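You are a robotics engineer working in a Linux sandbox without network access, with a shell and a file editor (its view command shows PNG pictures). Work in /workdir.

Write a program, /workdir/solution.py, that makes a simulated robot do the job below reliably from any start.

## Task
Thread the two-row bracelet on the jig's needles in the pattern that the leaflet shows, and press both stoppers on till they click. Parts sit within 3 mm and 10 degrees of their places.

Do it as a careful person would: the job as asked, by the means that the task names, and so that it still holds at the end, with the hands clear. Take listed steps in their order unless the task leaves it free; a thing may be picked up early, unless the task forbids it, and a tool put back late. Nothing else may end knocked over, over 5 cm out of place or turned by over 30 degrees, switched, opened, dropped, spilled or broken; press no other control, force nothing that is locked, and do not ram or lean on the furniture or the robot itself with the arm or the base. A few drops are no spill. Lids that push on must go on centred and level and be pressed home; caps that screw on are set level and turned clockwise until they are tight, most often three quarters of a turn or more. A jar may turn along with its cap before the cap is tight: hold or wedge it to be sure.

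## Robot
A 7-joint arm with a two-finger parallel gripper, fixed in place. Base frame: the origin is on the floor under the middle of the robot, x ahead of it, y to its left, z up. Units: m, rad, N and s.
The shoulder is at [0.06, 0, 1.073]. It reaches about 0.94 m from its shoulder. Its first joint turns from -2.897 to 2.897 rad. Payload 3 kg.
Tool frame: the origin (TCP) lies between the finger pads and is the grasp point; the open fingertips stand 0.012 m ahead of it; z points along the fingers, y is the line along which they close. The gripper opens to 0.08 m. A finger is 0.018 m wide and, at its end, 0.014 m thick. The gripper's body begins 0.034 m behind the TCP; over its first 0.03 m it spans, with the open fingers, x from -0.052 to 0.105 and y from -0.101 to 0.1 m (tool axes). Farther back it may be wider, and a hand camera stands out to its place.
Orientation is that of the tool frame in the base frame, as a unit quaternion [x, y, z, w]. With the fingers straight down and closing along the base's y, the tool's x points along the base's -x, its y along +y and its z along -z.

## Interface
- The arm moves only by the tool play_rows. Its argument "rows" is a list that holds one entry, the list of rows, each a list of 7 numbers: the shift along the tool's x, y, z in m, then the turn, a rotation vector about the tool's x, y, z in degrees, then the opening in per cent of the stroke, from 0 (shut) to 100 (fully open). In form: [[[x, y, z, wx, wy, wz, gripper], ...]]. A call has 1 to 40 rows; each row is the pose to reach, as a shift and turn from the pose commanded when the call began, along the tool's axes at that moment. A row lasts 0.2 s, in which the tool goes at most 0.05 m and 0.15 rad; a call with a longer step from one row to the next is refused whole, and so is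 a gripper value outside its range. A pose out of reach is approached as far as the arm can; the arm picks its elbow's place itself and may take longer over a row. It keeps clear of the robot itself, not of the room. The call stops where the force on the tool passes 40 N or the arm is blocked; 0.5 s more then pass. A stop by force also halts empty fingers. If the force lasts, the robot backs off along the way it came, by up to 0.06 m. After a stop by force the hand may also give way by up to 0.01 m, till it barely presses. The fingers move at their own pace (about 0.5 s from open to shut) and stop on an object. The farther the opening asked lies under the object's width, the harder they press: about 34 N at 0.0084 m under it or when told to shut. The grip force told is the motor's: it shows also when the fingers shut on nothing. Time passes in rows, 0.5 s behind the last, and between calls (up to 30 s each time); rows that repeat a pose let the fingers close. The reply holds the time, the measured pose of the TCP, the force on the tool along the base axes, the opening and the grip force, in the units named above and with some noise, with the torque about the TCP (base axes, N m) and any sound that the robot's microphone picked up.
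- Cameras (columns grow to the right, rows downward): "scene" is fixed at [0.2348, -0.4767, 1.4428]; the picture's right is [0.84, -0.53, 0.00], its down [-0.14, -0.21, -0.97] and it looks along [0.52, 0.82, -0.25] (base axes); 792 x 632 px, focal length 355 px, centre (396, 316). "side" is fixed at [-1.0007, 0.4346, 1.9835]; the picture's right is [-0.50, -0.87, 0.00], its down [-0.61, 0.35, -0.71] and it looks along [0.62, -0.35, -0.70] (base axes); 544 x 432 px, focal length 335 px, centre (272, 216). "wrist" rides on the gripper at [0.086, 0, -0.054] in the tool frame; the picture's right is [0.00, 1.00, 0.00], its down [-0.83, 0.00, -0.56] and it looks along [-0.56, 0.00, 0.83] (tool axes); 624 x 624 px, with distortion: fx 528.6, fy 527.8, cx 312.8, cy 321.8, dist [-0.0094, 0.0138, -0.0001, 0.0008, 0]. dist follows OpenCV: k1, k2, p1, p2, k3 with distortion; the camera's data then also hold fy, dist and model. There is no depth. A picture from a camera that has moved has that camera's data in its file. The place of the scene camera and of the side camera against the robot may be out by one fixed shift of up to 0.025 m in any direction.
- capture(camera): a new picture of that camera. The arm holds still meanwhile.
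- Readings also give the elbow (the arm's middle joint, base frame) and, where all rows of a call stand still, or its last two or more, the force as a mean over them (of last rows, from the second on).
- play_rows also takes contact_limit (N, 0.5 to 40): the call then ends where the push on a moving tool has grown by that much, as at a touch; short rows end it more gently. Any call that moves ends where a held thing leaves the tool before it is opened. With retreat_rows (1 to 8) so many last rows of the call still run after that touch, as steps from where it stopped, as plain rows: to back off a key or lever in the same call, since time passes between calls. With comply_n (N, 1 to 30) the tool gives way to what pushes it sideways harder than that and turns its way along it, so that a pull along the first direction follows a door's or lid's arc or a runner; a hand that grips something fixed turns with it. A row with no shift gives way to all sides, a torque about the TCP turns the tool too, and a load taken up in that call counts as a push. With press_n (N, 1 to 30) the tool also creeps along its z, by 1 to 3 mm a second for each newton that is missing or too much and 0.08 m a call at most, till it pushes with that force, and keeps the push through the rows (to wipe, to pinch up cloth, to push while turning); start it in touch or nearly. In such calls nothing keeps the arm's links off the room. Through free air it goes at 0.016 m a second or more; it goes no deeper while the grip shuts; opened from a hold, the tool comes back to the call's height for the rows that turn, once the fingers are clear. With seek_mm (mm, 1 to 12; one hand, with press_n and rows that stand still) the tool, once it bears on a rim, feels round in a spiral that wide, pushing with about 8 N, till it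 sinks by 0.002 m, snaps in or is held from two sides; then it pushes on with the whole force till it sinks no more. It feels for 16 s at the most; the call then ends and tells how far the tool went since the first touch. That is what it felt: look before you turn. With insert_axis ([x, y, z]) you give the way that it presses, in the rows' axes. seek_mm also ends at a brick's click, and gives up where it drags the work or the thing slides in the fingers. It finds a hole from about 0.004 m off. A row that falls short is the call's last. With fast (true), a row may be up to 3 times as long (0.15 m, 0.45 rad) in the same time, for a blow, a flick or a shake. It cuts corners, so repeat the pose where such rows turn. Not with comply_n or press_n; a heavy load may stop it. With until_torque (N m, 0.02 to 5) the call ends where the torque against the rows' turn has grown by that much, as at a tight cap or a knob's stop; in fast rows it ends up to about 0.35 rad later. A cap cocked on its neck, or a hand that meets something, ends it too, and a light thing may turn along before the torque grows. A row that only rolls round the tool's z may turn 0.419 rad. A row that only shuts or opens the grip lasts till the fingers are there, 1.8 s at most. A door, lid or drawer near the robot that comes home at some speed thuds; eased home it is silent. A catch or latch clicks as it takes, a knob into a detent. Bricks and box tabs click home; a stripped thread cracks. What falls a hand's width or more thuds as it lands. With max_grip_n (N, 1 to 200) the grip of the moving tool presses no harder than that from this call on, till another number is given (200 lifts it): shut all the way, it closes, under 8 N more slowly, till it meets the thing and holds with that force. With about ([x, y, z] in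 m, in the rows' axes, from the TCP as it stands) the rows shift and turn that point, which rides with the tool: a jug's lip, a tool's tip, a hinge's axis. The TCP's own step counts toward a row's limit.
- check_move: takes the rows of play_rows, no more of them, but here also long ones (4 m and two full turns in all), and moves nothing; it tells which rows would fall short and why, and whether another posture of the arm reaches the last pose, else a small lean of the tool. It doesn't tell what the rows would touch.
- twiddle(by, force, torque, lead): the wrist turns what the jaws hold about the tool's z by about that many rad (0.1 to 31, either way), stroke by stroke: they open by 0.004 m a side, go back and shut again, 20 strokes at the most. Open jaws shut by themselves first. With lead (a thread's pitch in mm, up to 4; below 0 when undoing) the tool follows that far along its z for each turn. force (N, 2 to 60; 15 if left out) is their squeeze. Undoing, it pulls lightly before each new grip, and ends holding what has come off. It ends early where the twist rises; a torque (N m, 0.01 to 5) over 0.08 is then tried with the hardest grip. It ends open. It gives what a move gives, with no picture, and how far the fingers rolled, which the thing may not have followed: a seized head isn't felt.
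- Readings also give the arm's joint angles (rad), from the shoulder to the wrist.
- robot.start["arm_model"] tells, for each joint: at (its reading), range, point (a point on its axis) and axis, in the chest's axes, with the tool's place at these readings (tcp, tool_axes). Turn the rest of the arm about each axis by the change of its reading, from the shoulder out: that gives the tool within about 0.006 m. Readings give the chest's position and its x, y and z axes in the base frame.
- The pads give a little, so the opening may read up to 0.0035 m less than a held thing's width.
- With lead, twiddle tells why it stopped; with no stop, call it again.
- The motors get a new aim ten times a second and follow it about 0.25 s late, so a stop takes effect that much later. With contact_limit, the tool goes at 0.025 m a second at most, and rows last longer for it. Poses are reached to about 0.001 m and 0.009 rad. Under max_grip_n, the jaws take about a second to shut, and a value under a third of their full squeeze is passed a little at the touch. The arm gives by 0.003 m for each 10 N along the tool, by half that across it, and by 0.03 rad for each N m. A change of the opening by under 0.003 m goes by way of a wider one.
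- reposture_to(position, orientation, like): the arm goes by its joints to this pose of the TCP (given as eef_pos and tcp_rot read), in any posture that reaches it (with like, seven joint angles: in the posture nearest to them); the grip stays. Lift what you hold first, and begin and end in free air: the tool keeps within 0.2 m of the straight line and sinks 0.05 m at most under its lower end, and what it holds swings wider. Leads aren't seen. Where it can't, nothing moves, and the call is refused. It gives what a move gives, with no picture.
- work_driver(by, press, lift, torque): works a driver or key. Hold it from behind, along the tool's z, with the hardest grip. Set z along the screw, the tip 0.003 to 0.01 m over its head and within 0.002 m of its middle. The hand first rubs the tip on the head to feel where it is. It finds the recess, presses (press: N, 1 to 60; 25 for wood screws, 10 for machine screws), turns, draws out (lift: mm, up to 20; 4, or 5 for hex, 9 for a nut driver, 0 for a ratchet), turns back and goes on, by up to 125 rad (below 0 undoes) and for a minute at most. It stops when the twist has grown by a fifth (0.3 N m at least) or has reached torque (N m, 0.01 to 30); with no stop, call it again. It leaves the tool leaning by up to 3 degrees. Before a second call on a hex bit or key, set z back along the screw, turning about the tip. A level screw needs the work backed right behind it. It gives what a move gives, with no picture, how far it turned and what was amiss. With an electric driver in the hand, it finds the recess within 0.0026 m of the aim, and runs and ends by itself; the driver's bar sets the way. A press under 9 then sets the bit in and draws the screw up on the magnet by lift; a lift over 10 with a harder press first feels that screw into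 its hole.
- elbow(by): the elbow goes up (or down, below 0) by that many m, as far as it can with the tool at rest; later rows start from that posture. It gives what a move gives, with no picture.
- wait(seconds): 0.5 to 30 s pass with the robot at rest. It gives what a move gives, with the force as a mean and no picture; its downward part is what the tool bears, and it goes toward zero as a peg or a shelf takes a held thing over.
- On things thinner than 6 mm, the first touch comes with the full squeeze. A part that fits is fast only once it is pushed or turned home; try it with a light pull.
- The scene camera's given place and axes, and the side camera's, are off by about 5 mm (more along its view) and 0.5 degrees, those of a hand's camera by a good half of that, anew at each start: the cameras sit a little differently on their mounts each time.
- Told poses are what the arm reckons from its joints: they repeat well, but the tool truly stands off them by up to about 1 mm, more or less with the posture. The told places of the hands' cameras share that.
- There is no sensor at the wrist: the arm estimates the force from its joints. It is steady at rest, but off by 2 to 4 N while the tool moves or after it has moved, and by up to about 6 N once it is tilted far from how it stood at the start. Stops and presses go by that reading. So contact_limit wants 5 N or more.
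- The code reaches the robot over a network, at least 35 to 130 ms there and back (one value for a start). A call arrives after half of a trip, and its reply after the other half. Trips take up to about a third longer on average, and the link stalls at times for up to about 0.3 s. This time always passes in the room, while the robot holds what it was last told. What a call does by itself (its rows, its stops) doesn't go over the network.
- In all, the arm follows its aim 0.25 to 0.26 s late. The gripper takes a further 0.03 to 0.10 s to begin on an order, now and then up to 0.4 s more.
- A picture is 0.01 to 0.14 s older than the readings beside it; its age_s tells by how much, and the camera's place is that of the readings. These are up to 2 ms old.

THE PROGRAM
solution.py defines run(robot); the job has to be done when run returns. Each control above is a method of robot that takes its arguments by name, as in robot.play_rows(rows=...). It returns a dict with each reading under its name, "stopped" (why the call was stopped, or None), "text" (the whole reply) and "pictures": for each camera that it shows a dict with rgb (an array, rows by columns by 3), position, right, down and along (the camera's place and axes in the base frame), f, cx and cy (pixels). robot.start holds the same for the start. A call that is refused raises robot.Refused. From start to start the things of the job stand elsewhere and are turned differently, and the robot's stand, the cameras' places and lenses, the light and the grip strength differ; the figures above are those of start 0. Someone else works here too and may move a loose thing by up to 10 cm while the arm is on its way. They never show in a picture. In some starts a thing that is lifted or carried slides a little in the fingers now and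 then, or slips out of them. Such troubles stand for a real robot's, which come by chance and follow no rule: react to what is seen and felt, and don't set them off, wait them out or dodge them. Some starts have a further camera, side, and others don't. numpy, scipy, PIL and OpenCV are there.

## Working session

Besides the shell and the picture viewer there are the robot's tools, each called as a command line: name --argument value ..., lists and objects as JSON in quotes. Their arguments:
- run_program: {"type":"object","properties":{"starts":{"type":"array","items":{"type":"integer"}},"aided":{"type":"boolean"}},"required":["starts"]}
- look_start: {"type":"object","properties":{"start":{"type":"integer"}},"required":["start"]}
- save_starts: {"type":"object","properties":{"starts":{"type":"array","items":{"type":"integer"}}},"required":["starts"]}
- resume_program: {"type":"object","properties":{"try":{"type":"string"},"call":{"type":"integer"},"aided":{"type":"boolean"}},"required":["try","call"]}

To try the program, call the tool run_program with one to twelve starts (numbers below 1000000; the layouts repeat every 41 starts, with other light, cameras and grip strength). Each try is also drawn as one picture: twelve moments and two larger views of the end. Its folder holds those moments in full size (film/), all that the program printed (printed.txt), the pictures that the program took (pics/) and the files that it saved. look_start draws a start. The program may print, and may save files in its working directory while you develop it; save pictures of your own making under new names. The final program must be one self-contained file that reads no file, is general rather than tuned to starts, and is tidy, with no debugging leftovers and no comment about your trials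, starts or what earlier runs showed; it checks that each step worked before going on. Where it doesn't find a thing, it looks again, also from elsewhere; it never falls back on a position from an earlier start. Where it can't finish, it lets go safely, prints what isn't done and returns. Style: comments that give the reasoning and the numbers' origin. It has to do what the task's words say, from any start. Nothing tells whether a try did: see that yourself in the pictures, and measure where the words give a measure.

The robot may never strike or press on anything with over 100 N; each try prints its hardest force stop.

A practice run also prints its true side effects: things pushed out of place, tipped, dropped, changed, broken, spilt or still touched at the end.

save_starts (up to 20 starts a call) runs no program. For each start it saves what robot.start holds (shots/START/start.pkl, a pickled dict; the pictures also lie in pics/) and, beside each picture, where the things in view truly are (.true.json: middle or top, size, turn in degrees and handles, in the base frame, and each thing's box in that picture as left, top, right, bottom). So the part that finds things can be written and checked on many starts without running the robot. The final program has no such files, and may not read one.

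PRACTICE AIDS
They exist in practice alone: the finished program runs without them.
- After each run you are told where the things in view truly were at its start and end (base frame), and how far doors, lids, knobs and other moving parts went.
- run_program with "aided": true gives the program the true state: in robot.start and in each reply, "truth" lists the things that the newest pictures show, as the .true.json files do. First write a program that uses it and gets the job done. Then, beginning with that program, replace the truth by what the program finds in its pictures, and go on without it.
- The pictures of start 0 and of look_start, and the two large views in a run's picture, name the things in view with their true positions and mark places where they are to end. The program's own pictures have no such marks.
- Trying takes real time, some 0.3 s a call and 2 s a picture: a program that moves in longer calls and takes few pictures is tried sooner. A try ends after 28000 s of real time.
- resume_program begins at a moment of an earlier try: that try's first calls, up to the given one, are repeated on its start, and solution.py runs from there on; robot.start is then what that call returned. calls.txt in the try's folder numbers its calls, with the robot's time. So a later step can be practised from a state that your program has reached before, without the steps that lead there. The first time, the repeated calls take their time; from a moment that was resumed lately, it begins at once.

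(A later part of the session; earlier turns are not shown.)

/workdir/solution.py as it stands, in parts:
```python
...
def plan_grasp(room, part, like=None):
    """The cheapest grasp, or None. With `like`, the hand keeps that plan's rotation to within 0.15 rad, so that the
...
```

```bash
cd /workdir; sed -n '1200,$p' solution.py | head -c 29500
```

```text
        azimuth = heading(self.room.jig[:3, 3] - SHOULDER)
        return pose(SHOULDER * [1, 1, 0] + turn("z", azimuth) @ [0.51, 0, self.room.table + 0.34], hand(azimuth, 20))

    def cross(self, target, via=()):
        """Through `via`, then up, across above the needles and down. Near a wall or the end of the arm's reach, the
        hand first draws in toward the jig and turns there."""
        arm, room = self.arm, self.room

        def lifted(frame):
            return raised(frame, max(0, room.table + TRAVEL - frame[2, 3]))

        def inward(frame):
            way = (room.jig[:3, 3] - frame[:3, 3]) * [1, 1, 0]
            return shifted(frame, way * min(1, 0.1 / max(np.linalg.norm(way), MM)))

        start, end = lifted(via[-1] if via else arm.aim), lifted(target)
        direct = np.array(between(start, end, 0.02))
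        wanted = min(0.03, room.hand_wall_gap(np.array([start, end])).min() - 2 * MM)
        cramped = room.hand_wall_gap(direct).min() < wanted or reach_margin(direct).min() < 2 * MM
        if arm.move(*via, start, *([inward(start), inward(end)] if cramped else []), end, target):
            return True
        # A stretched arm cannot rise straight up; far from the needles it may rise at a slant.
        stuck = "stretched" in arm.reply["text"] and room.off_jig(arm.aim) > 0.25
        return stuck and arm.move(inward(raised(arm.aim, 0.01)), inward(lifted(arm.aim)), end, target)

    def straighten(self):
        """The arm picks its own posture, and twists when it works close to its base. This undoes that."""
        arm, rest = self.arm, self.rest()
        if not self.cross(rest):
            arm.move(raised(arm.aim, rest[2, 3] - arm.aim[2, 3]))
        if arm.aim[2, 3] > rest[2, 3] - 0.05:
            arm.raise_elbow()
            arm.untwist(rest)

    def travel(self, target, via=()):
        """Tells whether the hand has arrived, with room left in the first joint (which ends at 2.897 rad)."""
        arrived = self.cross(target, via)
        if abs(self.arm.joints[0]) < 2.75:
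            return arrived
        self.straighten()
        return self.cross(target)

    # Getting to know the table

    def find_jig(self):
        """Looks down from high over everything till the jig shows twice. Other furniture may stand round the robot, so
        the hand first goes where the scene camera suggests, and only then sweeps ever farther from where it began."""
        arm, began = self.arm, heading(self.arm.aim[:3, 3])

        def stand(azimuth, radius, pitch):
            return pose(turn("z", azimuth) @ [radius, 0, TABLE_GUESS + 0.43], hand(azimuth, pitch))

        scene = View(arm.robot.start["pictures"]["scene"], np.eye(4))
        hints = [heading(place) for place, _ in jig_proposals(scene, SHOULDER, 0.8, 15)
                 if 0.3 < np.linalg.norm((place - SHOULDER)[:2]) < 0.75]  # where the arm can work with fingers down
        # A picture spans some 60 degrees of the sweep, which ends short of the first joint's end and of the mast.
        azimuths = np.clip(hints[:2] + [began + offset for offset in (0, -35, 35, -70, 70)], -140, 100)
        # The arm may start twisted beside the robot's camera mast, where rows would wind it further, or even behind it.
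        if not arm.untwist(stand(np.clip(azimuths[0], began - 50, began + 50), 0.45, 8)) and began > 80:
            arm.unhook()
        for radius, pitch in ((0.45, 8), (0.40, 0), (0.5, 16)):
            for azimuth in azimuths:
                arm.move(*[stand(a, radius, pitch) for a in np.linspace(heading(arm.aim[:3, 3]), azimuth, 5)[1:]])
                jig = spot_jig(arm.look())
                if jig is None:
                    continue
                self.room = Room(jig)
                arm.move(self.sight([0, 0, 0], hand(self.room.yaw, 20), 0.4))
                if np.isfinite(mark_pixels(arm.look(), jig)[:, 0]).sum() >= 4:
                    return
                self.room = None
        raise Unfinished("the jig was not found")

    def feel_table(self):
        """The table's height by a light touch on the needle tips, or None. The pictures cannot tell a higher table
        from a lower camera, so their height may be out by as much as the camera's seat."""
        arm, tips, height = self.arm, self.over_jig(0, NEEDLE_TIP + TIP_AHEAD), None
        arm.jaw = PITCH - 14 * MM  # a finger is 14 mm thick, so each has its middle over a needle
        self.travel(raised(tips, 18 * MM))
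        while height is None and arm.aim[2, 3] > tips[2, 3] - 15 * MM:
            arm.move(raised(tips, -18 * MM), stride=MM, contact_limit=TOUCH)
            pressed = raised(arm.aim, -3 * MM)
            arm.play([pressed] * 3)
            if arm.measured()[2, 3] - pressed[2, 3] > 1.5 * MM:  # held up, so it was not noise that stopped the hand
                height = arm.measured()[2, 3] - TIP_AHEAD - NEEDLE_TIP
        arm.move(self.over_jig(0))
        arm.jaw = STROKE
        return height

    def calibrate(self):
        """The camera's told seat is off by some 3 mm. Seen from all round, the far marks and the near needle tips
        give both that error and the needles' place; tells whether they agree. Only the last joint turns meanwhile, so
        the arm's own error stays what it will be when threading. The mat round the plate gives the light's colour."""
        arm, jig, sightings, mat = self.arm, self.room.jig, [], []
        ring = rectangle(PLATE + 40 * MM, 0, 4 * MM)
        for yaw in (0, 30, 60, 120, 145, 170, -60, -30):  # at 90 degrees one needle would hide the other
            self.travel(self.over_jig(yaw))
            view = arm.look()
            sightings.append((view, mark_pixels(view, jig)))
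            jig, arm.fix, _ = fit_jig(sightings, jig, True)  # at once, as a half turn would double the seat's error
            pixels = view.project(apply(jig, ring))
            mat.append(view.sample(pixels[None])[0][view.free(pixels) > 0])
        # With the seat known, the marks are sought once more, which mends any that were mistaken at first.
        for view, _ in sightings:
            view.frame = view.told @ arm.fix
        sightings = [(view, np.r_[mark_pixels(view, jig), tip_pixels(view, jig)]) for view, _ in sightings]
        self.room.jig = jig
        table = self.feel_table()
        if table is None:
            return False
        jig, arm.fix, miss = fit_jig(sightings, raised(jig, table - jig[2, 3]), True)
        self.room = Room(jig, np.median(np.concatenate(mat), 0))
        return miss < 1.5 and np.isfinite([pixels for _, pixels in sightings]).mean() > 0.5

    def read_pattern(self):
        """Looks at the leaflet's middle from far enough to see all of it, and if need be from other angles."""
        for pitch, distance in ((-15, 0.45), (-22, 0.47), (-8, 0.45)):
            self.travel(self.sight([0.26, 0, 0.12], hand(self.room.yaw, pitch), distance, -0.12))
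            steps = read_leaflet(self.arm.look(), self.room.jig)
            if steps is not None:
                return steps
        raise Unfinished("the leaflet could not be read")

    def survey(self):
        """Maps trays and parts from five overlapping views along the table. Each further survey looks from other
        places, and also round the foot of the stack."""
        room, views = self.room, []
        x, shift = ((-0.015, 0), (0.03, 0.07), (-0.06, -0.07))[self.surveys % 3]
        self.surveys += 1
        self.arm.jaw = STROKE
        for y in np.linspace(-0.38, 0.38, 5) + shift:
            # The camera leans 34 degrees in the hand, so the first pitch that fits looks down most steeply.
            stands = np.array([self.sight([x, y, 0], hand(room.yaw, pitch), 0.39) for pitch in (24, 16, 8, 0, -8, -16)])
            fit = (reach_margin(stands) > 0.01) & (room.hand_wall_gap(stands) > 0.02)
            if fit.any():
                self.travel(stands[fit.argmax()])
                views.append(self.arm.look())
        for yaw in (-60, 125) if self.surveys > 1 else ():
            self.travel(self.over_jig(yaw))
            views.append(self.arm.look())
        trays = find_trays(views, room.jig, room.white)
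        room.trays = trays if len(trays) >= len(room.trays) else room.trays
        for view in views:
            update_parts(view, room)

    def check(self, part, strict=True):
        """Looks from where the hand is; tells whether the part is still there. Unless `strict`, it is taken to be
        there if this view does not show its place."""
        update_parts(self.arm.look(3), self.room, part if strict else None)
        return part in self.room.parts

    # Fetching a part

    def drag(self, plan):
        """The dragging finger may hide the part from the camera, so it is the touch that tells whether it is there."""
        arm, part, planned = self.arm, plan.part, plan.part.at.copy()
        arm.jaw = plan.jaw
        if not self.travel(raised(plan.frame, 70 * MM)) or not self.check(part, strict=False):
            return
        touch = shifted(plan.frame, part.at - planned)
        if np.linalg.norm(part.at - planned) > 6 * MM or not arm.move(raised(touch, 20 * MM)):
            return
        # A stretched arm gives 4 mm before the touch is felt; the thinnest part is 8 mm high.
        arm.move(raised(touch, -6.5 * MM), stride=3 * MM, contact_limit=TOUCH)
        touched = -5 * MM < arm.aim[2, 3] - touch[2, 3] < 6 * MM  # at about the height of the part's top
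        if touched:
            pressed = raised(arm.aim, -1.5 * MM)  # 5 N more, by the arm's give
            arm.play([pressed])
            arm.move(shifted(pressed, plan.shift), stride=5 * MM, contact_limit=20)
            part.at[:] += 0.85 * (arm.aim[:3, 3] - pressed[:3, 3]) * [1, 1, 0]  # it lags a little behind the finger
            part.failures = 0
        arm.move(raised(arm.aim, 70 * MM))
        self.check(part, strict=not touched)

    def approach(self, grasp):
        """Goes over the part and plans the grasp anew from that close view; None if it is gone or out of reach."""
        self.arm.jaw = grasp.jaw
        if not self.travel(raised(grasp.frame, LOOK_HEIGHT)) or not self.check(grasp.part):
            return None
        grasp = plan_grasp(self.room, grasp.part, grasp)
        return grasp

    def straddle(self, grasp):
        """Lowers the open fingers round the part. Returns it as seen between them, or None if it is not there."""
        arm = self.arm
        arm.jaw = grasp.jaw
        if not arm.move(raised(grasp.frame, 22 * MM)):  # just over the tallest part
            return None
        # The last rows are short, so that the lagging arm does not overshoot on to the floor.
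        steps = [raised(grasp.frame, height * MM) for height in (4, 2, 1, 0)]
        if not arm.move(*steps, stride=6 * MM, contact_limit=BUMP):
            if arm.aim[2, 3] - grasp.frame[2, 3] > 2.5 * MM:  # a finger stands on something; lower, it is the floor
                return None
            arm.move(raised(arm.aim, MM))
        if not grasp.part.trusted:
            return grasp.part.copy()
        # Along the pads, the view from above was the better one. This one adds the height and the closing line.
        view = arm.look(0)
        seen = settle(view, grasp.part.copy(), [0, MM, 1.2 * MM, 0, 0, 0], level_axes(view.tool), doubt=DOUBT)
        there = seen.support > 0.3 and np.linalg.norm(seen.at - grasp.part.at) < 2.2 * MM
        return seen if there else None

    def measure_held(self, part, endwise):
        """Finds how the part, still on the table, sits in the shut fingers. Closing centres it between the pads and
        squares a bar; it may also creep along them or ride up, which look alike from the camera's slant."""
        view = self.arm.look(0)
        axes = level_axes(view.tool)
        part.at[:] -= axes[:, 1] * (axes[:, 1] @ (part.at - view.tool[:3, 3]))
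        if part.kind in BARS:  # flat sides stay down, and creep as they are squared
            skew = 0 if endwise else wrap(heading(axes[:, 0]) - heading(part.frame[:3, 0]), 180)
            part.frame[:3, :3] = turn("z", skew) @ part.frame[:3, :3]
            settle(view, part, [2.5 * MM, 0.3 * MM, 0, 0, 0, 0.08 * endwise], axes)
        elif part.kind in BEADS:  # a bead rides up by a fraction of a millimetre; what looks like more is creep
            highest = part.at[2] + 0.7 * MM
            settle(view, part, [0, 0.3 * MM, 2 * MM, 0, 0, 0], axes, doubt=DOUBT)
            part.at[:] = view.on_level(view.project(part.at), min(part.at[2], highest))
        else:  # a black stopper shows no edge against the black pads, so it is taken to be in their middle
            settle(view, part, [0, 0, 2 * MM, 0, 0, 0], axes, doubt=DOUBT)
        self.held = Part(part.kind, inverse(view.tool) @ part.frame)
        self.held.at[1] = 0  # the fingers meet in the middle; the fit's leeway there only took up the camera's error

    def pick(self, grasp):
        """Tells whether the part is now in the fingers and ready for its needle."""
        arm, part = self.arm, self.straddle(grasp)
        if part is None:
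            return False
        if not -3.5 * MM < arm.grip(0) - grasp.width < 1.5 * MM:  # the pads give by up to 3.5 mm
            arm.grip(grasp.jaw)
            return False
        self.room.parts.remove(grasp.part)
        if grasp.part.trusted:
            self.measure_held(part, grasp.width > 30 * MM)
        else:
            self.held = Part(part.kind, inverse(arm.measured()) @ part.frame)
            self.put_down()
        return self.held is not None

    def holding(self):
        """Whether the part is still there. The thinnest is 8 mm, so fingers under half of that have lost it."""
        if self.held is not None and self.arm.opening < 4 * MM:
            self.room.toppled.add(self.held.kind)
            self.held = None
        return self.held is not None

    def release(self):
        self.arm.grip(self.arm.opening + 10 * MM)
        self.held = None

    def put_down(self):
        """Sets the held part on a free spot, feeling for the table."""
        arm, room, held = self.arm, self.room, self.held
        plan = plan_rest(room, held)
        above = raised(plan.frame, 15 * MM)
        way = low_way(room, arm.aim, [above]) if arm.aim[2, 3] < room.table + CARRY else []
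        if not (arm.move(*way, above) if way else self.travel(above)) and self.holding():
            self.travel(above)
        if not self.holding():
            return
        arm.move(raised(arm.aim, plan.frame[2, 3] - arm.aim[2, 3] - 3 * MM), stride=4 * MM, contact_limit=TOUCH)
        arm.move(raised(arm.aim, 0.7 * MM))  # takes the load off before the fingers open
        spot = apply(arm.aim, held.at)
        yaw = heading((arm.aim @ held.frame)[:3, 0]) if held.kind in BARS else 0
        self.release()
        arm.move(raised(arm.aim, 40 * MM))
        spot[2] = room.floor(spot) + held.size[2] / 2
        room.parts.append(Part(held.kind, pose(spot, turn("z", yaw))))
        room.toppled.add(held.kind)

    def choose(self, kind, prefer_grasp):
        """The cheapest grasp or drag on any part of this kind, or None."""
        parts = [part for part in self.room.parts if part.kind == kind]
        plans = list(filter(None, (plan_grasp(self.room, part) for part in parts)))
        for plan in plans:
            plan.cost += 3 * plan.part.failures
        if all(plan.cost > AWKWARD for plan in plans) and not (plans and prefer_grasp):
            plans += filter(None, (plan_drag(self.room, part) for part in parts))
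        return min(plans, key=lambda plan: plan.cost, default=None)

    def fetch(self, kind):
        """Gets a part of this kind into the fingers. If none is found, the table is surveyed again, from the second
        time on also for parts that have fallen over."""
        for search in range(6):
            if search > 1:
                self.room.toppled.add(kind)
            if search:
                self.survey()
            for attempt in range(5):
                if abs(self.arm.joints[2]) > 0.9:  # the plans take the elbow to be up, with the third joint near 0
                    self.straighten()
                plan = self.choose(kind, prefer_grasp=attempt == 3)  # three drags may have brought nothing
                if plan is None:
                    break
                plan.part.failures += 1
                if plan.shift is not None:
                    self.drag(plan)
                    continue
                plan = self.approach(plan)
                if plan and self.pick(plan):
                    return
        raise Unfinished(f"no {kind} part could be picked up")

    # Threading

    def follow_slide(self):
        """Looks whether the part has slid down in the fingers, or a bar has swung or, held by its ends, come square.
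        Changes within the error of that look (1.3 mm, 0.06 rad) are ignored, as the first measurement had the table
        to go by."""
        held, view = self.held, self.arm.look(0)
        bar = held.kind in BARS
        spread = [0, 0, 2.5 * MM, 0, 0.04 * bar, 0.08 * (bar and abs(held.frame[1, 0]) > 0.7)]
        seen = settle(view, Part(held.kind, view.tool @ held.frame), spread, level_axes(view.tool), doubt=DOUBT)
        now = inverse(view.tool) @ seen.frame
        swing = Rotation.from_matrix(now[:3, :3] @ held.frame[:3, :3].T).magnitude()
        if np.linalg.norm(now[:3, 3] - held.at) > 1.3 * MM or swing > 0.06:
            held.frame = now

    def enter(self, y):
        """Carries the held part over its needle and leads it down; tells whether the needle went in. If not, it is
        tried again, at last to either side along the pads, where the part's place is known least well."""
        arm, room, held = self.arm, self.room, self.held
        depth = min(THREAD_DEPTH, NEEDLE_TIP - room.stack - 2.5 * MM)
        for attempt, shift in enumerate(np.array([0, 0, -1.5, 1.5]) * MM):
            hover = raised(threading_pose(room, held, y), 8 * MM)
            nearby = np.linalg.norm(arm.aim[:3, 3] - hover[:3, 3]) < 0.02 and arm.aim[2, 3] > hover[2, 3] - 4 * MM
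            via = plan_carry(room, arm.aim, hover) if attempt == 0 else []
            arrived = nearby or self.travel(hover, via)
            if not self.holding():
                return False
            if not arrived:
                continue
            self.follow_slide()
            level = threading_pose(room, held, y)
            level = shifted(level, shift * level_axes(level)[:, 0])
            if not arm.move(raised(level, 3 * MM)):
                continue
            arm.move(raised(level, -depth), stride=4 * MM, contact_limit=BUMP)
            if level[2, 3] - arm.aim[2, 3] > 4.5 * MM:  # more than a miss can pass by the give of arm and pads
                return True
            arm.move(raised(level, 8 * MM))
        return False

    def press(self, reach):
        """Goes down a millimetre (3 N, by the arm's give) at a time till it clicks, then takes the load off."""
        arm, start, clicks = self.arm, self.arm.aim, self.arm.clicks
        for depth in np.arange(MM, reach, MM):
            if not arm.play([raised(start, -depth)]) or arm.clicks > clicks or arm.reply["ft_force"][2] > PRESS:
                break
        arm.play([raised(arm.aim, max(0, arm.measured()[2, 3] - arm.aim[2, 3]))])

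    def press_from_above(self, y):
        """Presses a stopper with the shut fingertips, for when it slides in the grip before it clicks."""
        arm, room = self.arm, self.room
        top = apply(room.jig, [0, y, room.stack + SIZE["stopper"][2] + MM])
        touch = pose(top + UP * TIP_AHEAD, hand(room.yaw + 90))
        arm.move(raised(arm.aim, 25 * MM))
        arm.jaw = 0
        if self.travel(raised(touch, 12 * MM)):
            arm.move(raised(touch, -2 * MM), stride=3 * MM, contact_limit=TOUCH)
            self.press(11 * MM)

    def in_place(self, kind, y):
        """Looks from the front, and if need be from two more sides, for the part on top of the stack."""
        arm, room = self.arm, self.room
        arm.move(raised(arm.aim, max(0, room.table + TRAVEL - arm.aim[2, 3])))
        arm.jaw = STROKE
        distance = 0.16 + 0.8 * (STACK_TOP - room.stack)  # the nearest that keeps the fingers above the needles
        for yaw, pitch in ((0, -15), (30, 0), (-30, -5)):
            self.travel(self.sight([0, 0, room.stack], hand(room.yaw + yaw, pitch), distance))
            view = arm.look()
            part = Part(kind, room.jig @ pose([0, y, room.stack + SIZE.get(kind, BEAD_SIZE)[2] / 2], turn("z", 90)))
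            height, part.holes = part.at[2], []  # the needles hide the holes
            settle(view, part, [0, 0.5 * MM, 1.2 * MM, 0, 0, 0], room.jig[:3, :3], doubt=DOUBT)
            gaps = shade(view, part, room.white)
            coloured = gaps[kind] < 0.45 or nearest(gaps) == kind
            if part.support > 0.38 and coloured and abs(part.at[2] - height) < 3.5 * MM:  # under half the thinnest part
                return True
        return False

    def thread(self, y):
        """Puts the held part on the needle at `y`; tells whether it is on. Beads and bars slide down by themselves
        when let go; a stopper is pressed till its click is heard."""
        arm, kind, clicks = self.arm, self.held.kind, self.arm.clicks

        def unclicked():
            return kind == "stopper" and arm.clicks == clicks

        entered = self.enter(y)
        if self.holding() and not entered:
            self.put_down()
            return False
        if self.holding():
            if unclicked():
                self.press(13 * MM)
            self.release()
        elif self.room.off_jig(arm.aim) > 0.05:  # lost on the way; lost over the needles, it may have gone on
            return False
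        if not self.in_place(kind, y) and (kind != "stopper" or unclicked()):
            self.room.toppled.add(kind)
            return False
        for _ in range(2):
            if unclicked():
                self.press_from_above(y)
        if unclicked():
            self.undone.append("a stopper is on its needle but did not click")
        return True

    def build(self):
        self.find_jig()
        if not (self.calibrate() or self.calibrate()):
            raise Unfinished("the jig's place could not be measured")
        steps = self.read_pattern()
        self.survey()
        for left, right in steps:
            for kind, y in [(left, 0.0)] if left in BARS else [(left, PITCH / 2), (right, -PITCH / 2)]:
                for _ in range(6):
                    self.fetch(kind)
                    if self.thread(y):
                        break
                    self.survey()  # a fallen part may also have knocked others aside
                else:
                    raise Unfinished(f"the {kind} part would not go on its needle")
            self.room.stack += SIZE.get(left, BEAD_SIZE)[2]
            self.panel += 1

    def withdraw(self):
        """Sets down whatever is still held and lifts the hand clear."""
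        if self.room is not None:
            if self.holding():
                self.put_down()
            self.travel(self.rest())


def run(robot):
    job = Job(robot)
    try:
        job.build()
    except (Unfinished, robot.Refused) as reason:
        job.undone.append(f"the leaflet's steps from number {job.panel} on, because {reason}")
    job.withdraw()
    if job.undone:
        print("Not done: " + "; ".join(job.undone))
    else:
        print("The bracelet is threaded as the leaflet shows, and both stoppers have clicked.")
```

```bash
cd /workdir; grep -n "grasp = plan_grasp(self.room, grasp.part, grasp)" -A3 src/h_job.py; cat > /tmp/ed.py <<'E'
import re
p='/workdir/src/h_job.py'
s=open(p).read()
old="            for azimuth in azimuths:\n"
assert s.count(old)==1
s=s.replace(old,"            for azimuth in dict.fromkeys(azimuths):  # clipping may have made some alike\n")
m=re.search(r"        grasp = plan_grasp\(self.room, grasp.part, grasp\)\n(.*# DEV\n)*        return grasp\n",s)
assert m
s=s.replace(m.group(0),"        return plan_grasp(self.room, grasp.part, grasp)\n")
open(p,'w').write(s)
E
python /tmp/ed.py; sh dev/final.sh; awk 'length>120' solution.py; grep -n "truth\|trace\|LOG\|\.info\|open(\|pickle\|DEV" solution.py; python -m pyflakes solution.py 2>&1 | head; md5sum solution.py; cp solution.py dev/final_056.py
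```

```text
220:        grasp = plan_grasp(self.room, grasp.part, grasp)
221-        trace("plan", grasp.info if grasp else "REPLAN")  # DEV
222-        return grasp
223-
python3.13: No module named pyflakes
84a468781e8fa0d9b61936885fbfa81d  solution.py
```

run_program --starts '[38,39,40,69,70,71,72,74,75,76]' --aided false

```text
start 38: the program ran to its end; ended at 714 s after 481 calls; force stops 0; side effects: none; picture: runs/056_start38/film.png
truly, at the start (base frame, m): end bar middle [0.601, 0.113, 0.749], turned -121.0 degrees; teal barrel bead middle [0.234, 0.314, 0.747], turned -153.0 degrees; cream barrel bead middle [0.301, 0.621, 0.747], turned 81.0 degrees; spacer bar middle [0.347, 0.223, 0.744], turned 153.0 degrees; cream barrel bead middle [0.297, 0.351, 0.747], turned -111.0 degrees; spacer bar middle [0.301, 0.296, 0.744], turned 41.0 degrees; spacer bar middle [0.609, 0.21, 0.748], turned -29.0 degrees; orange barrel bead middle [0.116, 0.43, 0.747], turned 148.0 degrees; spacer bar middle [0.686, 0.277, 0.744], turned 19.0 degrees; teal barrel bead middle [0.207, 0.388, 0.747], turned -54.0 degrees; end bar middle [0.456, 0.1, 0.745], turned -66.0 degrees; bead stopper middle [0.556, 0.312, 0.751], turned -67.0 degrees; bead stopper middle [0.73, 0.186, 0.747], turned 168.0 degrees; leaflet middle [0.556, 0.606, 0.873], turned -45.0 degrees; barrel bead tray middle [0.156, 0.577, 0.745], turned -43.0 degrees; two-hole bar tray middle [0.535, 0.211, 0.745], turned -47.0 degrees
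truly, at the end (base frame, m): end bar middle [0.355, 0.406, 0.896], turned 134.0 degrees; teal barrel bead middle [0.364, 0.399, 0.823], turned -154.0 degrees; cream barrel bead middle [0.349, 0.413, 0.8], turned 146.0 degrees; spacer bar middle [0.355, 0.406, 0.811], turned 136.0 degrees; cream barrel bead middle [0.363, 0.399, 0.861], turned -22.0 degrees; orange barrel bead middle [0.349, 0.413, 0.861], turned -78.0 degrees; spacer bar middle [0.355, 0.406, 0.849], turned 136.0 degrees; orange barrel bead middle [0.363, 0.399, 0.8], turned -153.0 degrees; teal barrel bead middle [0.348, 0.413, 0.838], turned -87.0 degrees; teal barrel bead middle [0.363, 0.398, 0.883], turned 61.0 degrees; orange barrel bead middle [0.362, 0.398, 0.838], turned 22.0 degrees; spacer bar middle [0.355, 0.406, 0.789], turned -45.0 degrees; orange barrel bead middle [0.348, 0.413, 0.823], turned 148.0 degrees; cream barrel bead middle [0.363, 0.399, 0.777], turned 22.0 degrees; spacer bar middle [0.356, 0.406, 0.872], turned 134.0 degrees; cream barrel bead middle [0.348, 0.413, 0.883], turned -39.0 degrees
The bracelet is threaded as the leaflet shows, and both stoppers have clicked.

start 39: the program ran to its end; ended at 716 s after 476 calls; force stops 0; side effects: none; picture: runs/056_start39/film.png
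truly, at the start (base frame, m): end bar middle [0.721, -0.23, 0.745], turned -5.0 degrees; teal barrel bead middle [0.751, 0.394, 0.747], turned -9.0 degrees; cream barrel bead middle [0.466, 0.509, 0.747], turned 57.0 degrees; spacer bar middle [0.624, -0.156, 0.748], turned -6.0 degrees; cream barrel bead middle [0.583, 0.199, 0.747], turned -178.0 degrees; orange barrel bead middle [0.505, 0.188, 0.747], turned -169.0 degrees; spacer bar middle [0.714, -0.077, 0.744], turned 35.0 degrees; orange barrel bead middle [0.741, 0.315, 0.747], turned -55.0 degrees; teal barrel bead middle [0.55, 0.096, 0.747], turned -91.0 degrees; teal barrel bead middle [0.475, 0.026, 0.747], turned -142.0 degrees; orange barrel bead middle [0.729, 0.535, 0.747], turned -66.0 degrees; spacer bar middle [0.484, 0.082, 0.744], turned 105.0 degrees; orange barrel bead middle [0.443, 0.478, 0.747], turned 59.0 degrees; cream barrel bead middle [0.503, 0.122, 0.747], turned 44.0 degrees; spacer bar middle [0.461, -0.109, 0.744], turned 156.0 degrees; cream barrel bead middle [0.461, 0.135, 0.747], turned 157.0 degrees
truly, at the end (base frame, m): end bar middle [0.61, 0.106, 0.765], turned 91.0 degrees; teal barrel bead middle [0.609, 0.116, 0.838], turned 68.0 degrees; cream barrel bead middle [0.61, 0.116, 0.8], turned 47.0 degrees; spacer bar middle [0.61, 0.106, 0.811], turned 90.0 degrees; cream barrel bead middle [0.609, 0.117, 0.883], turned -158.0 degrees; orange barrel bead middle [0.609, 0.096, 0.8], turned -169.0 degrees; spacer bar middle [0.61, 0.106, 0.849], turned 90.0 degrees; orange barrel bead middle [0.609, 0.096, 0.838], turned 24.0 degrees; teal barrel bead middle [0.609, 0.096, 0.883], turned -2.0 degrees; teal barrel bead middle [0.609, 0.116, 0.777], turned -142.0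 degrees; orange barrel bead middle [0.61, 0.116, 0.861], turned -18.0 degrees; spacer bar middle [0.608, 0.106, 0.872], turned 90.0 degrees; orange barrel bead middle [0.609, 0.116, 0.823], turned 68.0 degrees; cream barrel bead middle [0.61, 0.096, 0.861], turned 110.0 degrees; spacer bar middle [0.61, 0.107, 0.789], turned 90.0 degrees; cream barrel bead middle [0.609, 0.097, 0.777], turned 157.0 degrees
The bracelet is threaded as the leaflet shows, and both stoppers have clicked.

start 40: the program ran to its end; ended at 715 s after 500 calls; force stops 0; side effects: none; picture: runs/056_start40/film.png
truly, at the start (base frame, m): end bar middle [0.583, -0.076, 0.745], turned -159.0 degrees; teal barrel bead middle [0.52, 0.383, 0.747], turned 120.0 degrees; cream barrel bead middle [0.575, 0.491, 0.747], turned -152.0 degrees; spacer bar middle [0.273, -0.043, 0.744], turned 98.0 degrees; cream barrel bead middle [0.275, 0.441, 0.747], turned 117.0 degrees; orange barrel bead middle [0.288, 0.248, 0.747], turned -89.0 degrees; spacer bar middle [0.277, 0.193, 0.744], turned -92.0 degrees; orange barrel bead middle [0.311, 0.279, 0.747], turned 136.0 degrees; teal barrel bead middle [0.37, 0.363, 0.751], turned -58.0 degrees; teal barrel bead middle [0.578, 0.434, 0.747], turned -152.0 degrees; orange barrel bead middle [0.551, 0.572, 0.747], turned -16.0 degrees; spacer bar middle [0.398, -0.163, 0.748], turned 149.0 degrees; orange barrel bead middle [0.299, 0.661, 0.747], turned 178.0 degrees; cream barrel bead middle [0.348, 0.217, 0.747], turned 77.0 degrees; spacer bar middle [0.311, 0.138, 0.744], turned -128.0 degrees; cream barrel bead middle [0.39, 0.649, 0.747], turned 171.0 degrees
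truly, at the end (base frame, m): end bar middle [0.433, 0.213, 0.765], turned -92.0 degrees; cream barrel bead middle [0.433, 0.203, 0.861], turned -157.0 degrees; spacer bar middle [0.431, 0.212, 0.849], turned 90.0 degrees; orange barrel bead middle [0.433, 0.223, 0.823], turned -89.0 degrees; spacer bar middle [0.432, 0.212, 0.811], turned -90.0 degrees; teal barrel bead middle [0.432, 0.203, 0.883], turned -58.0 degrees; orange barrel bead middle [0.433, 0.223, 0.861], turned 15.0 degrees; spacer bar middle [0.433, 0.212, 0.872], turned 90.0 degrees; orange barrel bead middle [0.433, 0.202, 0.8], turned 178.0 degrees; cream barrel bead middle [0.433, 0.223, 0.883], turned 166.0 degrees; spacer bar middle [0.433, 0.213, 0.789], turned -90.0 degrees; end bar middle [0.432, 0.213, 0.896], turned -90.0 degrees; bead stopper middle [0.432, 0.222, 0.909], turned 147.0 degrees; bead stopper middle [0.432, 0.202, 0.909], turned 51.0 degrees; leaflet middle [0.716, 0.212, 0.873], turned -90.0 degrees; pink barrel bead middle [0.412, 0.424, 0.751], turned -90.0 degrees
The bracelet is threaded as the leaflet shows, and both stoppers have clicked.

start 69: the program ran to its end; ended at 733 s after 485 calls; force stops 0; side effects: none; picture: runs/056_start69/film.png
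truly, at the start (base frame, m): end bar middle [0.636, 0.453, 0.745], turned -153.0 degrees; cream barrel bead middle [0.333, 0.532, 0.747], turned -171.0 degrees; spacer bar middle [0.324, 0.463, 0.744], turned 121.0 degrees; cream barrel bead middle [0.275, 0.423, 0.747], turned -19.0 degrees; spacer bar middle [0.45, 0.241, 0.744], turned 24.0 degrees; teal barrel bead middle [0.277, 0.461, 0.747], turned 95.0 degrees; spacer bar middle [0.566, 0.369, 0.748], turned -41.0 degrees; spacer bar middle [0.605, 0.185, 0.748], turned -51.0 degrees; end bar middle [0.627, 0.246, 0.749], turned 15.0 degrees; bead stopper middle [0.747, 0.225, 0.747], turned -155.0 degrees; bead stopper middle [0.672, 0.222, 0.751], turned -32.0 degrees; two-hole bar tray middle [0.59, 0.304, 0.745], turned -41.0 degrees
truly, at the end (base frame, m): end bar middle [0.407, 0.506, 0.896], turned -45.0 degrees; teal barrel bead middle [0.413, 0.499, 0.883], turned -67.0 degrees; cream barrel bead middle [0.399, 0.512, 0.883], turned -153.0 degrees; spacer bar middle [0.405, 0.506, 0.849], turned 135.0 degrees; cream barrel bead middle [0.398, 0.513, 0.8], turned -21.0 degrees; orange barrel bead middle [0.399, 0.513, 0.861], turned -157.0 degrees; spacer bar middle [0.405, 0.506, 0.789], turned -45.0 degrees; orange barrel bead middle [0.398, 0.514, 0.823], turned -157.0 degrees; teal barrel bead middle [0.399, 0.513, 0.777], turned 95.0 degrees; teal barrel bead middle [0.398, 0.513, 0.838], turned 81.0 degrees; orange barrel bead middle [0.413, 0.499, 0.8], turned -176.0 degrees; spacer bar middle [0.406, 0.505, 0.811], turned -45.0 degrees; orange barrel bead middle [0.412, 0.498, 0.838], turned -68.0 degrees; cream barrel bead middle [0.413, 0.499, 0.861], turned -22.0 degrees; spacer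 bar middle [0.406, 0.506, 0.872], turned -45.0 degrees; cream barrel bead middle [0.413, 0.499, 0.777], turned -146.0 degrees
The bracelet is threaded as the leaflet shows, and both stoppers have clicked.

start 70: the program ran to its end; ended at 692 s after 480 calls; force stops 1, the hardest at 40 N; side effects: none; picture: runs/056_start70/film.png
truly, at the start (base frame, m): end bar middle [0.388, 0.297, 0.749], turned 69.0 degrees; teal barrel bead middle [-0.169, 0.653, 0.747], turned -46.0 degrees; spacer bar middle [0.214, 0.405, 0.744], turned -27.0 degrees; orange barrel bead middle [0.055, 0.42, 0.747], turned -112.0 degrees; spacer bar middle [0.551, 0.315, 0.744], turned 162.0 degrees; orange barrel bead middle [-0.027, 0.597, 0.751], turned -101.0 degrees; teal barrel bead middle [-0.095, 0.582, 0.747], turned -84.0 degrees; orange barrel bead middle [0.146, 0.418, 0.747], turned -166.0 degrees; spacer bar middle [0.37, 0.114, 0.744], turned 143.0 degrees; orange barrel bead middle [0.189, 0.694, 0.747], turned -161.0 degrees; cream barrel bead middle [0.109, 0.378, 0.747], turned -87.0 degrees; spacer bar middle [0.178, 0.316, 0.744], turned -87.0 degrees; cream barrel bead middle [0.064, 0.529, 0.751], turned 87.0 degrees; teal barrel bead middle [0.127, 0.54, 0.751], turned 139.0 degrees; end bar middle [0.339, 0.395, 0.745], turned 0.0 degrees; bead stopper middle [0.343, 0.281, 0.751], turned 97.0 degrees
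truly, at the end (base frame, m): end bar middle [0.256, 0.456, 0.765], turned 135.0 degrees; teal barrel bead middle [0.263, 0.449, 0.823], turned -47.0 degrees; cream barrel bead middle [0.249, 0.463, 0.883], turned -73.0 degrees; spacer bar middle [0.255, 0.456, 0.872], turned -45.0 degrees; cream barrel bead middle [0.249, 0.463, 0.8], turned -156.0 degrees; orange barrel bead middle [0.262, 0.449, 0.8], turned -112.0 degrees; spacer bar middle [0.255, 0.456, 0.811], turned 135.0 degrees; orange barrel bead middle [0.248, 0.463, 0.861], turned 168.0 degrees; teal barrel bead middle [0.263, 0.449, 0.883], turned 17.0 degrees; teal barrel bead middle [0.248, 0.463, 0.777], turned -81.0 degrees; orange barrel bead middle [0.248, 0.463, 0.823], turned 170.0 degrees; spacer bar middle [0.256, 0.455, 0.789], turned 135.0 degrees; orange barrel bead middle [0.262, 0.449, 0.838], turned -123.0 degrees; cream barrel bead middle [0.263, 0.449, 0.777], turned -87.0 degrees; spacer bar middle [0.256, 0.455, 0.849], turned -45.0 degrees; cream barrel bead middle [0.263, 0.449, 0.861], turned 18.0 degrees
The bracelet is threaded as the leaflet shows, and both stoppers have clicked.

start 71: the program ran to its end; ended at 719 s after 496 calls; force stops 0; side effects: none; picture: runs/056_start71/film.png
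truly, at the start (base frame, m): end bar middle [0.588, -0.153, 0.749], turned 152.0 degrees; teal barrel bead middle [0.415, 0.427, 0.747], turned -156.0 degrees; cream barrel bead middle [0.419, 0.225, 0.747], turned -137.0 degrees; spacer bar middle [0.733, -0.359, 0.744], turned -107.0 degrees; cream barrel bead middle [0.493, 0.31, 0.751], turned -16.0 degrees; orange barrel bead middle [0.563, 0.147, 0.751], turned -123.0 degrees; spacer bar middle [0.431, -0.266, 0.744], turned 59.0 degrees; orange barrel bead middle [0.535, 0.375, 0.751], turned -135.0 degrees; teal barrel bead middle [0.616, 0.104, 0.747], turned 179.0 degrees; teal barrel bead middle [0.408, 0.276, 0.747], turned 138.0 degrees; orange barrel bead middle [0.734, 0.338, 0.747], turned -78.0 degrees; spacer bar middle [0.712, -0.241, 0.744], turned -156.0 degrees; orange barrel bead middle [0.711, 0.383, 0.747], turned 83.0 degrees; cream barrel bead middle [0.637, 0.435, 0.747], turned -53.0 degrees; spacer bar middle [0.496, -0.368, 0.748], turned -29.0 degrees; cream barrel bead middle [0.508, 0.433, 0.747], turned 141.0 degrees
truly, at the end (base frame, m): end bar middle [0.574, 0.001, 0.896], turned -90.0 degrees; teal barrel bead middle [0.574, 0.01, 0.777], turned -157.0 degrees; cream barrel bead middle [0.573, -0.009, 0.777], turned -138.0 degrees; spacer bar middle [0.574, 0.0, 0.849], turned -91.0 degrees; cream barrel bead middle [0.574, 0.01, 0.883], turned -86.0 degrees; orange barrel bead middle [0.574, -0.009, 0.8], turned -122.0 degrees; spacer bar middle [0.575, 0.0, 0.811], turned 90.0 degrees; orange barrel bead middle [0.574, -0.01, 0.838], turned -135.0 degrees; teal barrel bead middle [0.574, -0.009, 0.883], turned 168.0 degrees; teal barrel bead middle [0.574, -0.01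, 0.823], turned 139.0 degrees; orange barrel bead middle [0.574, 0.01, 0.823], turned -38.0 degrees; spacer bar middle [0.574, 0.0, 0.789], turned -93.0 degrees; orange barrel bead middle [0.574, 0.01, 0.861], turned 128.0 degrees; cream barrel bead middle [0.574, -0.01, 0.861], turned -13.0 degrees; spacer bar middle [0.573, 0.0, 0.872], turned 90.0 degrees; cream barrel bead middle [0.574, 0.01, 0.8], turned 141.0 degrees
The bracelet is threaded as the leaflet shows, and both stoppers have clicked.

start 72: the program ran to its end; ended at 717 s after 495 calls; force stops 0; side effects: none; picture: runs/056_start72/film.png
truly, at the start (base frame, m): end bar middle [0.508, -0.228, 0.749], turned -146.0 degrees; teal barrel bead middle [0.736, 0.452, 0.747], turned -138.0 degrees; cream barrel bead middle [0.474, 0.446, 0.751], turned -102.0 degrees; spacer bar middle [0.47, 0.125, 0.744], turned 66.0 degrees; cream barrel bead middle [0.61, 0.392, 0.751], turned -35.0 degrees; orange barrel bead middle [0.623, 0.244, 0.751], turned -29.0 degrees; spacer bar middle [0.595, -0.161, 0.748], turned 149.0 degrees; orange barrel bead middle [0.435, 0.279, 0.747], turned -42.0 degrees; teal barrel bead middle [0.668, 0.317, 0.747], turned 36.0 degrees; teal barrel bead middle [0.438, 0.092, 0.747], turned 30.0 degrees; orange barrel bead middle [0.707, 0.267, 0.747], turned -90.0 degrees; spacer bar middle [0.544, -0.36, 0.744], turned -102.0 degrees; orange barrel bead middle [0.701, 0.488, 0.747], turned 171.0 degrees; cream barrel bead middle [0.526, 0.156, 0.747], turned -132.0 degrees; spacer bar middle [0.421, -0.249, 0.744], turned -157.0 degrees; cream barrel bead middle [0.432, 0.166, 0.747], turned 5.0 degrees
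truly, at the end (base frame, m): end bar middle [0.574, 0.07, 0.765], turned -90.0 degrees; teal barrel bead middle [0.574, 0.061, 0.883], turned -92.0 degrees; cream barrel bead middle [0.574, 0.081, 0.883], turned -102.0 degrees; spacer bar middle [0.574, 0.07, 0.872], turned 90.0 degrees; cream barrel bead middle [0.574, 0.081, 0.8], turned -89.0 degrees; orange barrel bead middle [0.575, 0.08, 0.823], turned -114.0 degrees; spacer bar middle [0.574, 0.071, 0.811], turned 90.0 degrees; orange barrel bead middle [0.574, 0.061, 0.8], turned -113.0 degrees; teal barrel bead middle [0.574, 0.06, 0.823], turned -42.0 degrees; teal barrel bead middle [0.574, 0.081, 0.777], turned 30.0 degrees; orange barrel bead middle [0.574, 0.06, 0.838], turned 1.0 degrees; spacer bar middle [0.574, 0.071, 0.789], turned -90.0 degrees; orange barrel bead middle [0.574, 0.081, 0.861], turned -143.0 degrees; cream barrel bead middle [0.574, 0.061, 0.861], turned -130.0 degrees; spacer bar middle [0.574, 0.071, 0.849], turned -91.0 degrees; cream barrel bead middle [0.574, 0.061, 0.777], turned 5.0 degrees
The bracelet is threaded as the leaflet shows, and both stoppers have clicked.

start 74: the program ran to its end; ended at 737 s after 491 calls; force stops 0; side effects: none; picture: runs/056_start74/film.png
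truly, at the start (base frame, m): end bar middle [0.62, 0.269, 0.749], turned -20.0 degrees; spacer bar middle [0.606, -0.007, 0.744], turned -50.0 degrees; cream barrel bead middle [0.36, 0.331, 0.747], turned -81.0 degrees; spacer bar middle [0.653, 0.211, 0.748], turned 142.0 degrees; teal barrel bead middle [0.285, 0.364, 0.747], turned -111.0 degrees; spacer bar middle [0.484, 0.106, 0.744], turned -20.0 degrees; orange barrel bead middle [0.313, 0.298, 0.747], turned -12.0 degrees; spacer bar middle [0.333, 0.385, 0.744], turned 8.0 degrees; end bar middle [0.677, 0.339, 0.745], turned 82.0 degrees; bead stopper middle [0.598, 0.163, 0.751], turned 175.0 degrees; bead stopper middle [0.378, 0.266, 0.747], turned -84.0 degrees; two-hole bar tray middle [0.575, 0.208, 0.745], turned -45.0 degrees
truly, at the end (base frame, m): end bar middle [0.406, 0.406, 0.896], turned -45.0 degrees; teal barrel bead middle [0.413, 0.399, 0.883], turned -54.0 degrees; cream barrel bead middle [0.399, 0.413, 0.8], turned -167.0 degrees; spacer bar middle [0.406, 0.405, 0.789], turned -46.0 degrees; cream barrel bead middle [0.413, 0.399, 0.861], turned -1.0 degrees; orange barrel bead middle [0.399, 0.413, 0.861], turned 88.0 degrees; spacer bar middle [0.406, 0.406, 0.849], turned 135.0 degrees; orange barrel bead middle [0.413, 0.399, 0.8], turned -131.0 degrees; teal barrel bead middle [0.398, 0.413, 0.838], turned 21.0 degrees; teal barrel bead middle [0.413, 0.399, 0.823], turned -124.0 degrees; orange barrel bead middle [0.413, 0.399, 0.838], turned -87.0 degrees; spacer bar middle [0.406, 0.406, 0.811], turned -47.0 degrees; orange barrel bead middle [0.399, 0.414, 0.823], turned -11.0 degrees; cream barrel bead middle [0.413, 0.399, 0.777], turned 177.0 degrees; spacer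 bar middle [0.405, 0.405, 0.872], turned 136.0 degrees; cream barrel bead middle [0.399, 0.413, 0.883], turned -80.0 degrees
The bracelet is threaded as the leaflet shows, and both stoppers have clicked.

start 75: the program ran to its end; ended at 719 s after 514 calls; force stops 0; side effects: none; picture: runs/056_start75/film.png
truly, at the start (base frame, m): end bar middle [0.5, 0.088, 0.745], turned 31.0 degrees; teal barrel bead middle [0.496, -0.042, 0.747], turned -43.0 degrees; spacer bar middle [0.5, -0.26, 0.744], turned -169.0 degrees; orange barrel bead middle [0.511, 0.038, 0.747], turned -55.0 degrees; spacer bar middle [0.569, 0.069, 0.744], turned 108.0 degrees; spacer bar middle [0.563, -0.371, 0.744], turned -70.0 degrees; spacer bar middle [0.766, -0.205, 0.744], turned 149.0 degrees; teal barrel bead middle [0.585, 0.149, 0.747], turned 60.0 degrees; end bar middle [0.679, -0.131, 0.749], turned 63.0 degrees; bead stopper middle [0.54, -0.012, 0.747], turned -43.0 degrees; bead stopper middle [0.586, 0.021, 0.747], turned -59.0 degrees; two-hole bar tray middle [0.628, -0.205, 0.745], turned -86.0 degrees
truly, at the end (base frame, m): end bar middle [0.645, 0.071, 0.765], turned 90.0 degrees; teal barrel bead middle [0.645, 0.06, 0.823], turned -8.0 degrees; cream barrel bead middle [0.645, 0.06, 0.777], turned 6.0 degrees; spacer bar middle [0.644, 0.07, 0.872], turned -90.0 degrees; cream barrel bead middle [0.645, 0.081, 0.883], turned -176.0 degrees; orange barrel bead middle [0.645, 0.081, 0.823], turned -34.0 degrees; spacer bar middle [0.644, 0.071, 0.849], turned 89.0 degrees; orange barrel bead middle [0.645, 0.081, 0.861], turned -49.0 degrees; teal barrel bead middle [0.644, 0.061, 0.883], turned -48.0 degrees; teal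 barrel bead middle [0.645, 0.081, 0.777], turned -10.0 degrees; orange barrel bead middle [0.645, 0.061, 0.838], turned -103.0 degrees; spacer bar middle [0.645, 0.07, 0.789], turned -90.0 degrees; orange barrel bead middle [0.645, 0.061, 0.8], turned 23.0 degrees; cream barrel bead middle [0.644, 0.081, 0.8], turned 125.0 degrees; spacer bar middle [0.645, 0.07, 0.811], turned 90.0 degrees; cream barrel bead middle [0.645, 0.061, 0.861], turned -170.0 degrees
The bracelet is threaded as the leaflet shows, and both stoppers have clicked.

start 76: the program ran to its end; ended at 726 s after 487 calls; force stops 0; side effects: none; picture: runs/056_start76/film.png
truly, at the start (base frame, m): end bar middle [0.513, -0.116, 0.749], turned 17.0 degrees; teal barrel bead middle [0.443, 0.485, 0.747], turned 165.0 degrees; cream barrel bead middle [0.692, 0.314, 0.747], turned -94.0 degrees; spacer bar middle [0.395, -0.321, 0.744], turned -123.0 degrees; cream barrel bead middle [0.367, 0.3, 0.747], turned 32.0 degrees; orange barrel bead middle [0.447, 0.052, 0.747], turned -34.0 degrees; spacer bar middle [0.432, -0.054, 0.744], turned -125.0 degrees; orange barrel bead middle [0.41, 0.314, 0.747], turned 103.0 degrees; teal barrel bead middle [0.381, 0.406, 0.747], turned -10.0 degrees; teal barrel bead middle [0.668, 0.229, 0.747], turned -52.0 degrees; orange barrel bead middle [0.647, 0.451, 0.747], turned 28.0 degrees; spacer bar middle [0.386, 0.095, 0.744], turned 57.0 degrees; orange barrel bead middle [0.399, 0.196, 0.747], turned 144.0 degrees; cream barrel bead middle [0.538, 0.142, 0.747], turned 93.0 degrees; spacer bar middle [0.609, -0.398, 0.744], turned 117.0 degrees; cream barrel bead middle [0.5, 0.397, 0.751], turned 158.0 degrees
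truly, at the end (base frame, m): end bar middle [0.538, 0.036, 0.896], turned -90.0 degrees; teal barrel bead middle [0.539, 0.025, 0.823], turned 163.0 degrees; cream barrel bead middle [0.539, 0.026, 0.861], turned -100.0 degrees; spacer bar middle [0.538, 0.035, 0.811], turned -91.0 degrees; cream barrel bead middle [0.539, 0.046, 0.8], turned 31.0 degrees; orange barrel bead middle [0.539, 0.025, 0.838], turned 40.0 degrees; spacer bar middle [0.538, 0.036, 0.849], turned -90.0 degrees; orange barrel bead middle [0.538, 0.045, 0.823], turned 161.0 degrees; teal barrel bead middle [0.539, 0.046, 0.777], turned -12.0 degrees; teal barrel bead middle [0.538, 0.046, 0.838], turned 23.0 degrees; orange barrel bead middle [0.539, 0.045, 0.861], turned 71.0 degrees; spacer bar middle [0.538, 0.035, 0.789], turned 90.0 degrees; orange barrel bead middle [0.538, 0.026, 0.8], turned 147.0 degrees; cream barrel bead middle [0.539, 0.046, 0.883], turned 58.0 degrees; spacer bar middle [0.538, 0.036, 0.872], turned -91.0 degrees; teal barrel bead middle [0.538, 0.025, 0.883], turned 15.0 degrees
The bracelet is threaded as the leaflet shows, and both stoppers have clicked.
```

```bash
cd /workdir; ls runs/056_start38 runs/056_start38/film; head -5 runs/056_start38/calls.txt | cut -c1-250; tail -8 runs/056_start38/calls.txt | cut -c1-250; ls runs/056_start38/pics | tail -5; cat dev/endcheck.py | head -60
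```

```text
runs/056_start38:
calls.txt
film
film.png
pics
printed.txt
solution.py

runs/056_start38/film:
00_0s.png
01_23s.png
02_63s.png
03_98s.png
04_122s.png
05_177s.png
06_220s.png
07_309s.png
08_385s.png
09_480s.png
10_670s.png
11_714s.png
1 3.5 s reposture_to
2 4.9 s play_rows
3 6.0 s wait
4 6.1 s capture
5 8.6 s play_rows
474 704.0 s play_rows
475 704.8 s play_rows
476 705.8 s play_rows
477 706.6 s play_rows
478 710.6 s play_rows
479 711.7 s wait
480 711.8 s capture
481 714.0 s play_rows
514_wrist.png
517_wrist.json
517_wrist.png
529_wrist.json
529_wrist.png
exec(open('dev/load.py').read())
want=[('end',0,25),('teal',10,37),('cream',-10,37),('spacer',0,49),('cream',10,60),('orange',-10,60),('spacer',0,71),('orange',10,83),('teal',-10,83),('teal',10,98),('orange',-10,98),('spacer',0,109),('orange',10,121),('cream',-10,121),('spacer',0,132),('cream',10,143),('teal',-10,143),('end',0,156),('stopper',10,169),('stopper',-10,169)]
for run in sys.argv[1:]:
    L=pickle.load(open(run+'/log.pkl','rb')); room=getroom(L); T=L[-1][1]['truth']
    bad=[w for w in want if not any(w[0] in x['name'].split() and np.abs(np.r_[room.local(x['centre'])[:2],x['centre'][2]-0.74]*1e3-[0,w[1],w[2]]).max()<2.2 for x in T)]
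    print(run,'OK' if not bad else bad,[(x['centre'][2],x['tilt']) for x in T if 'stopper' in x['name']])
```

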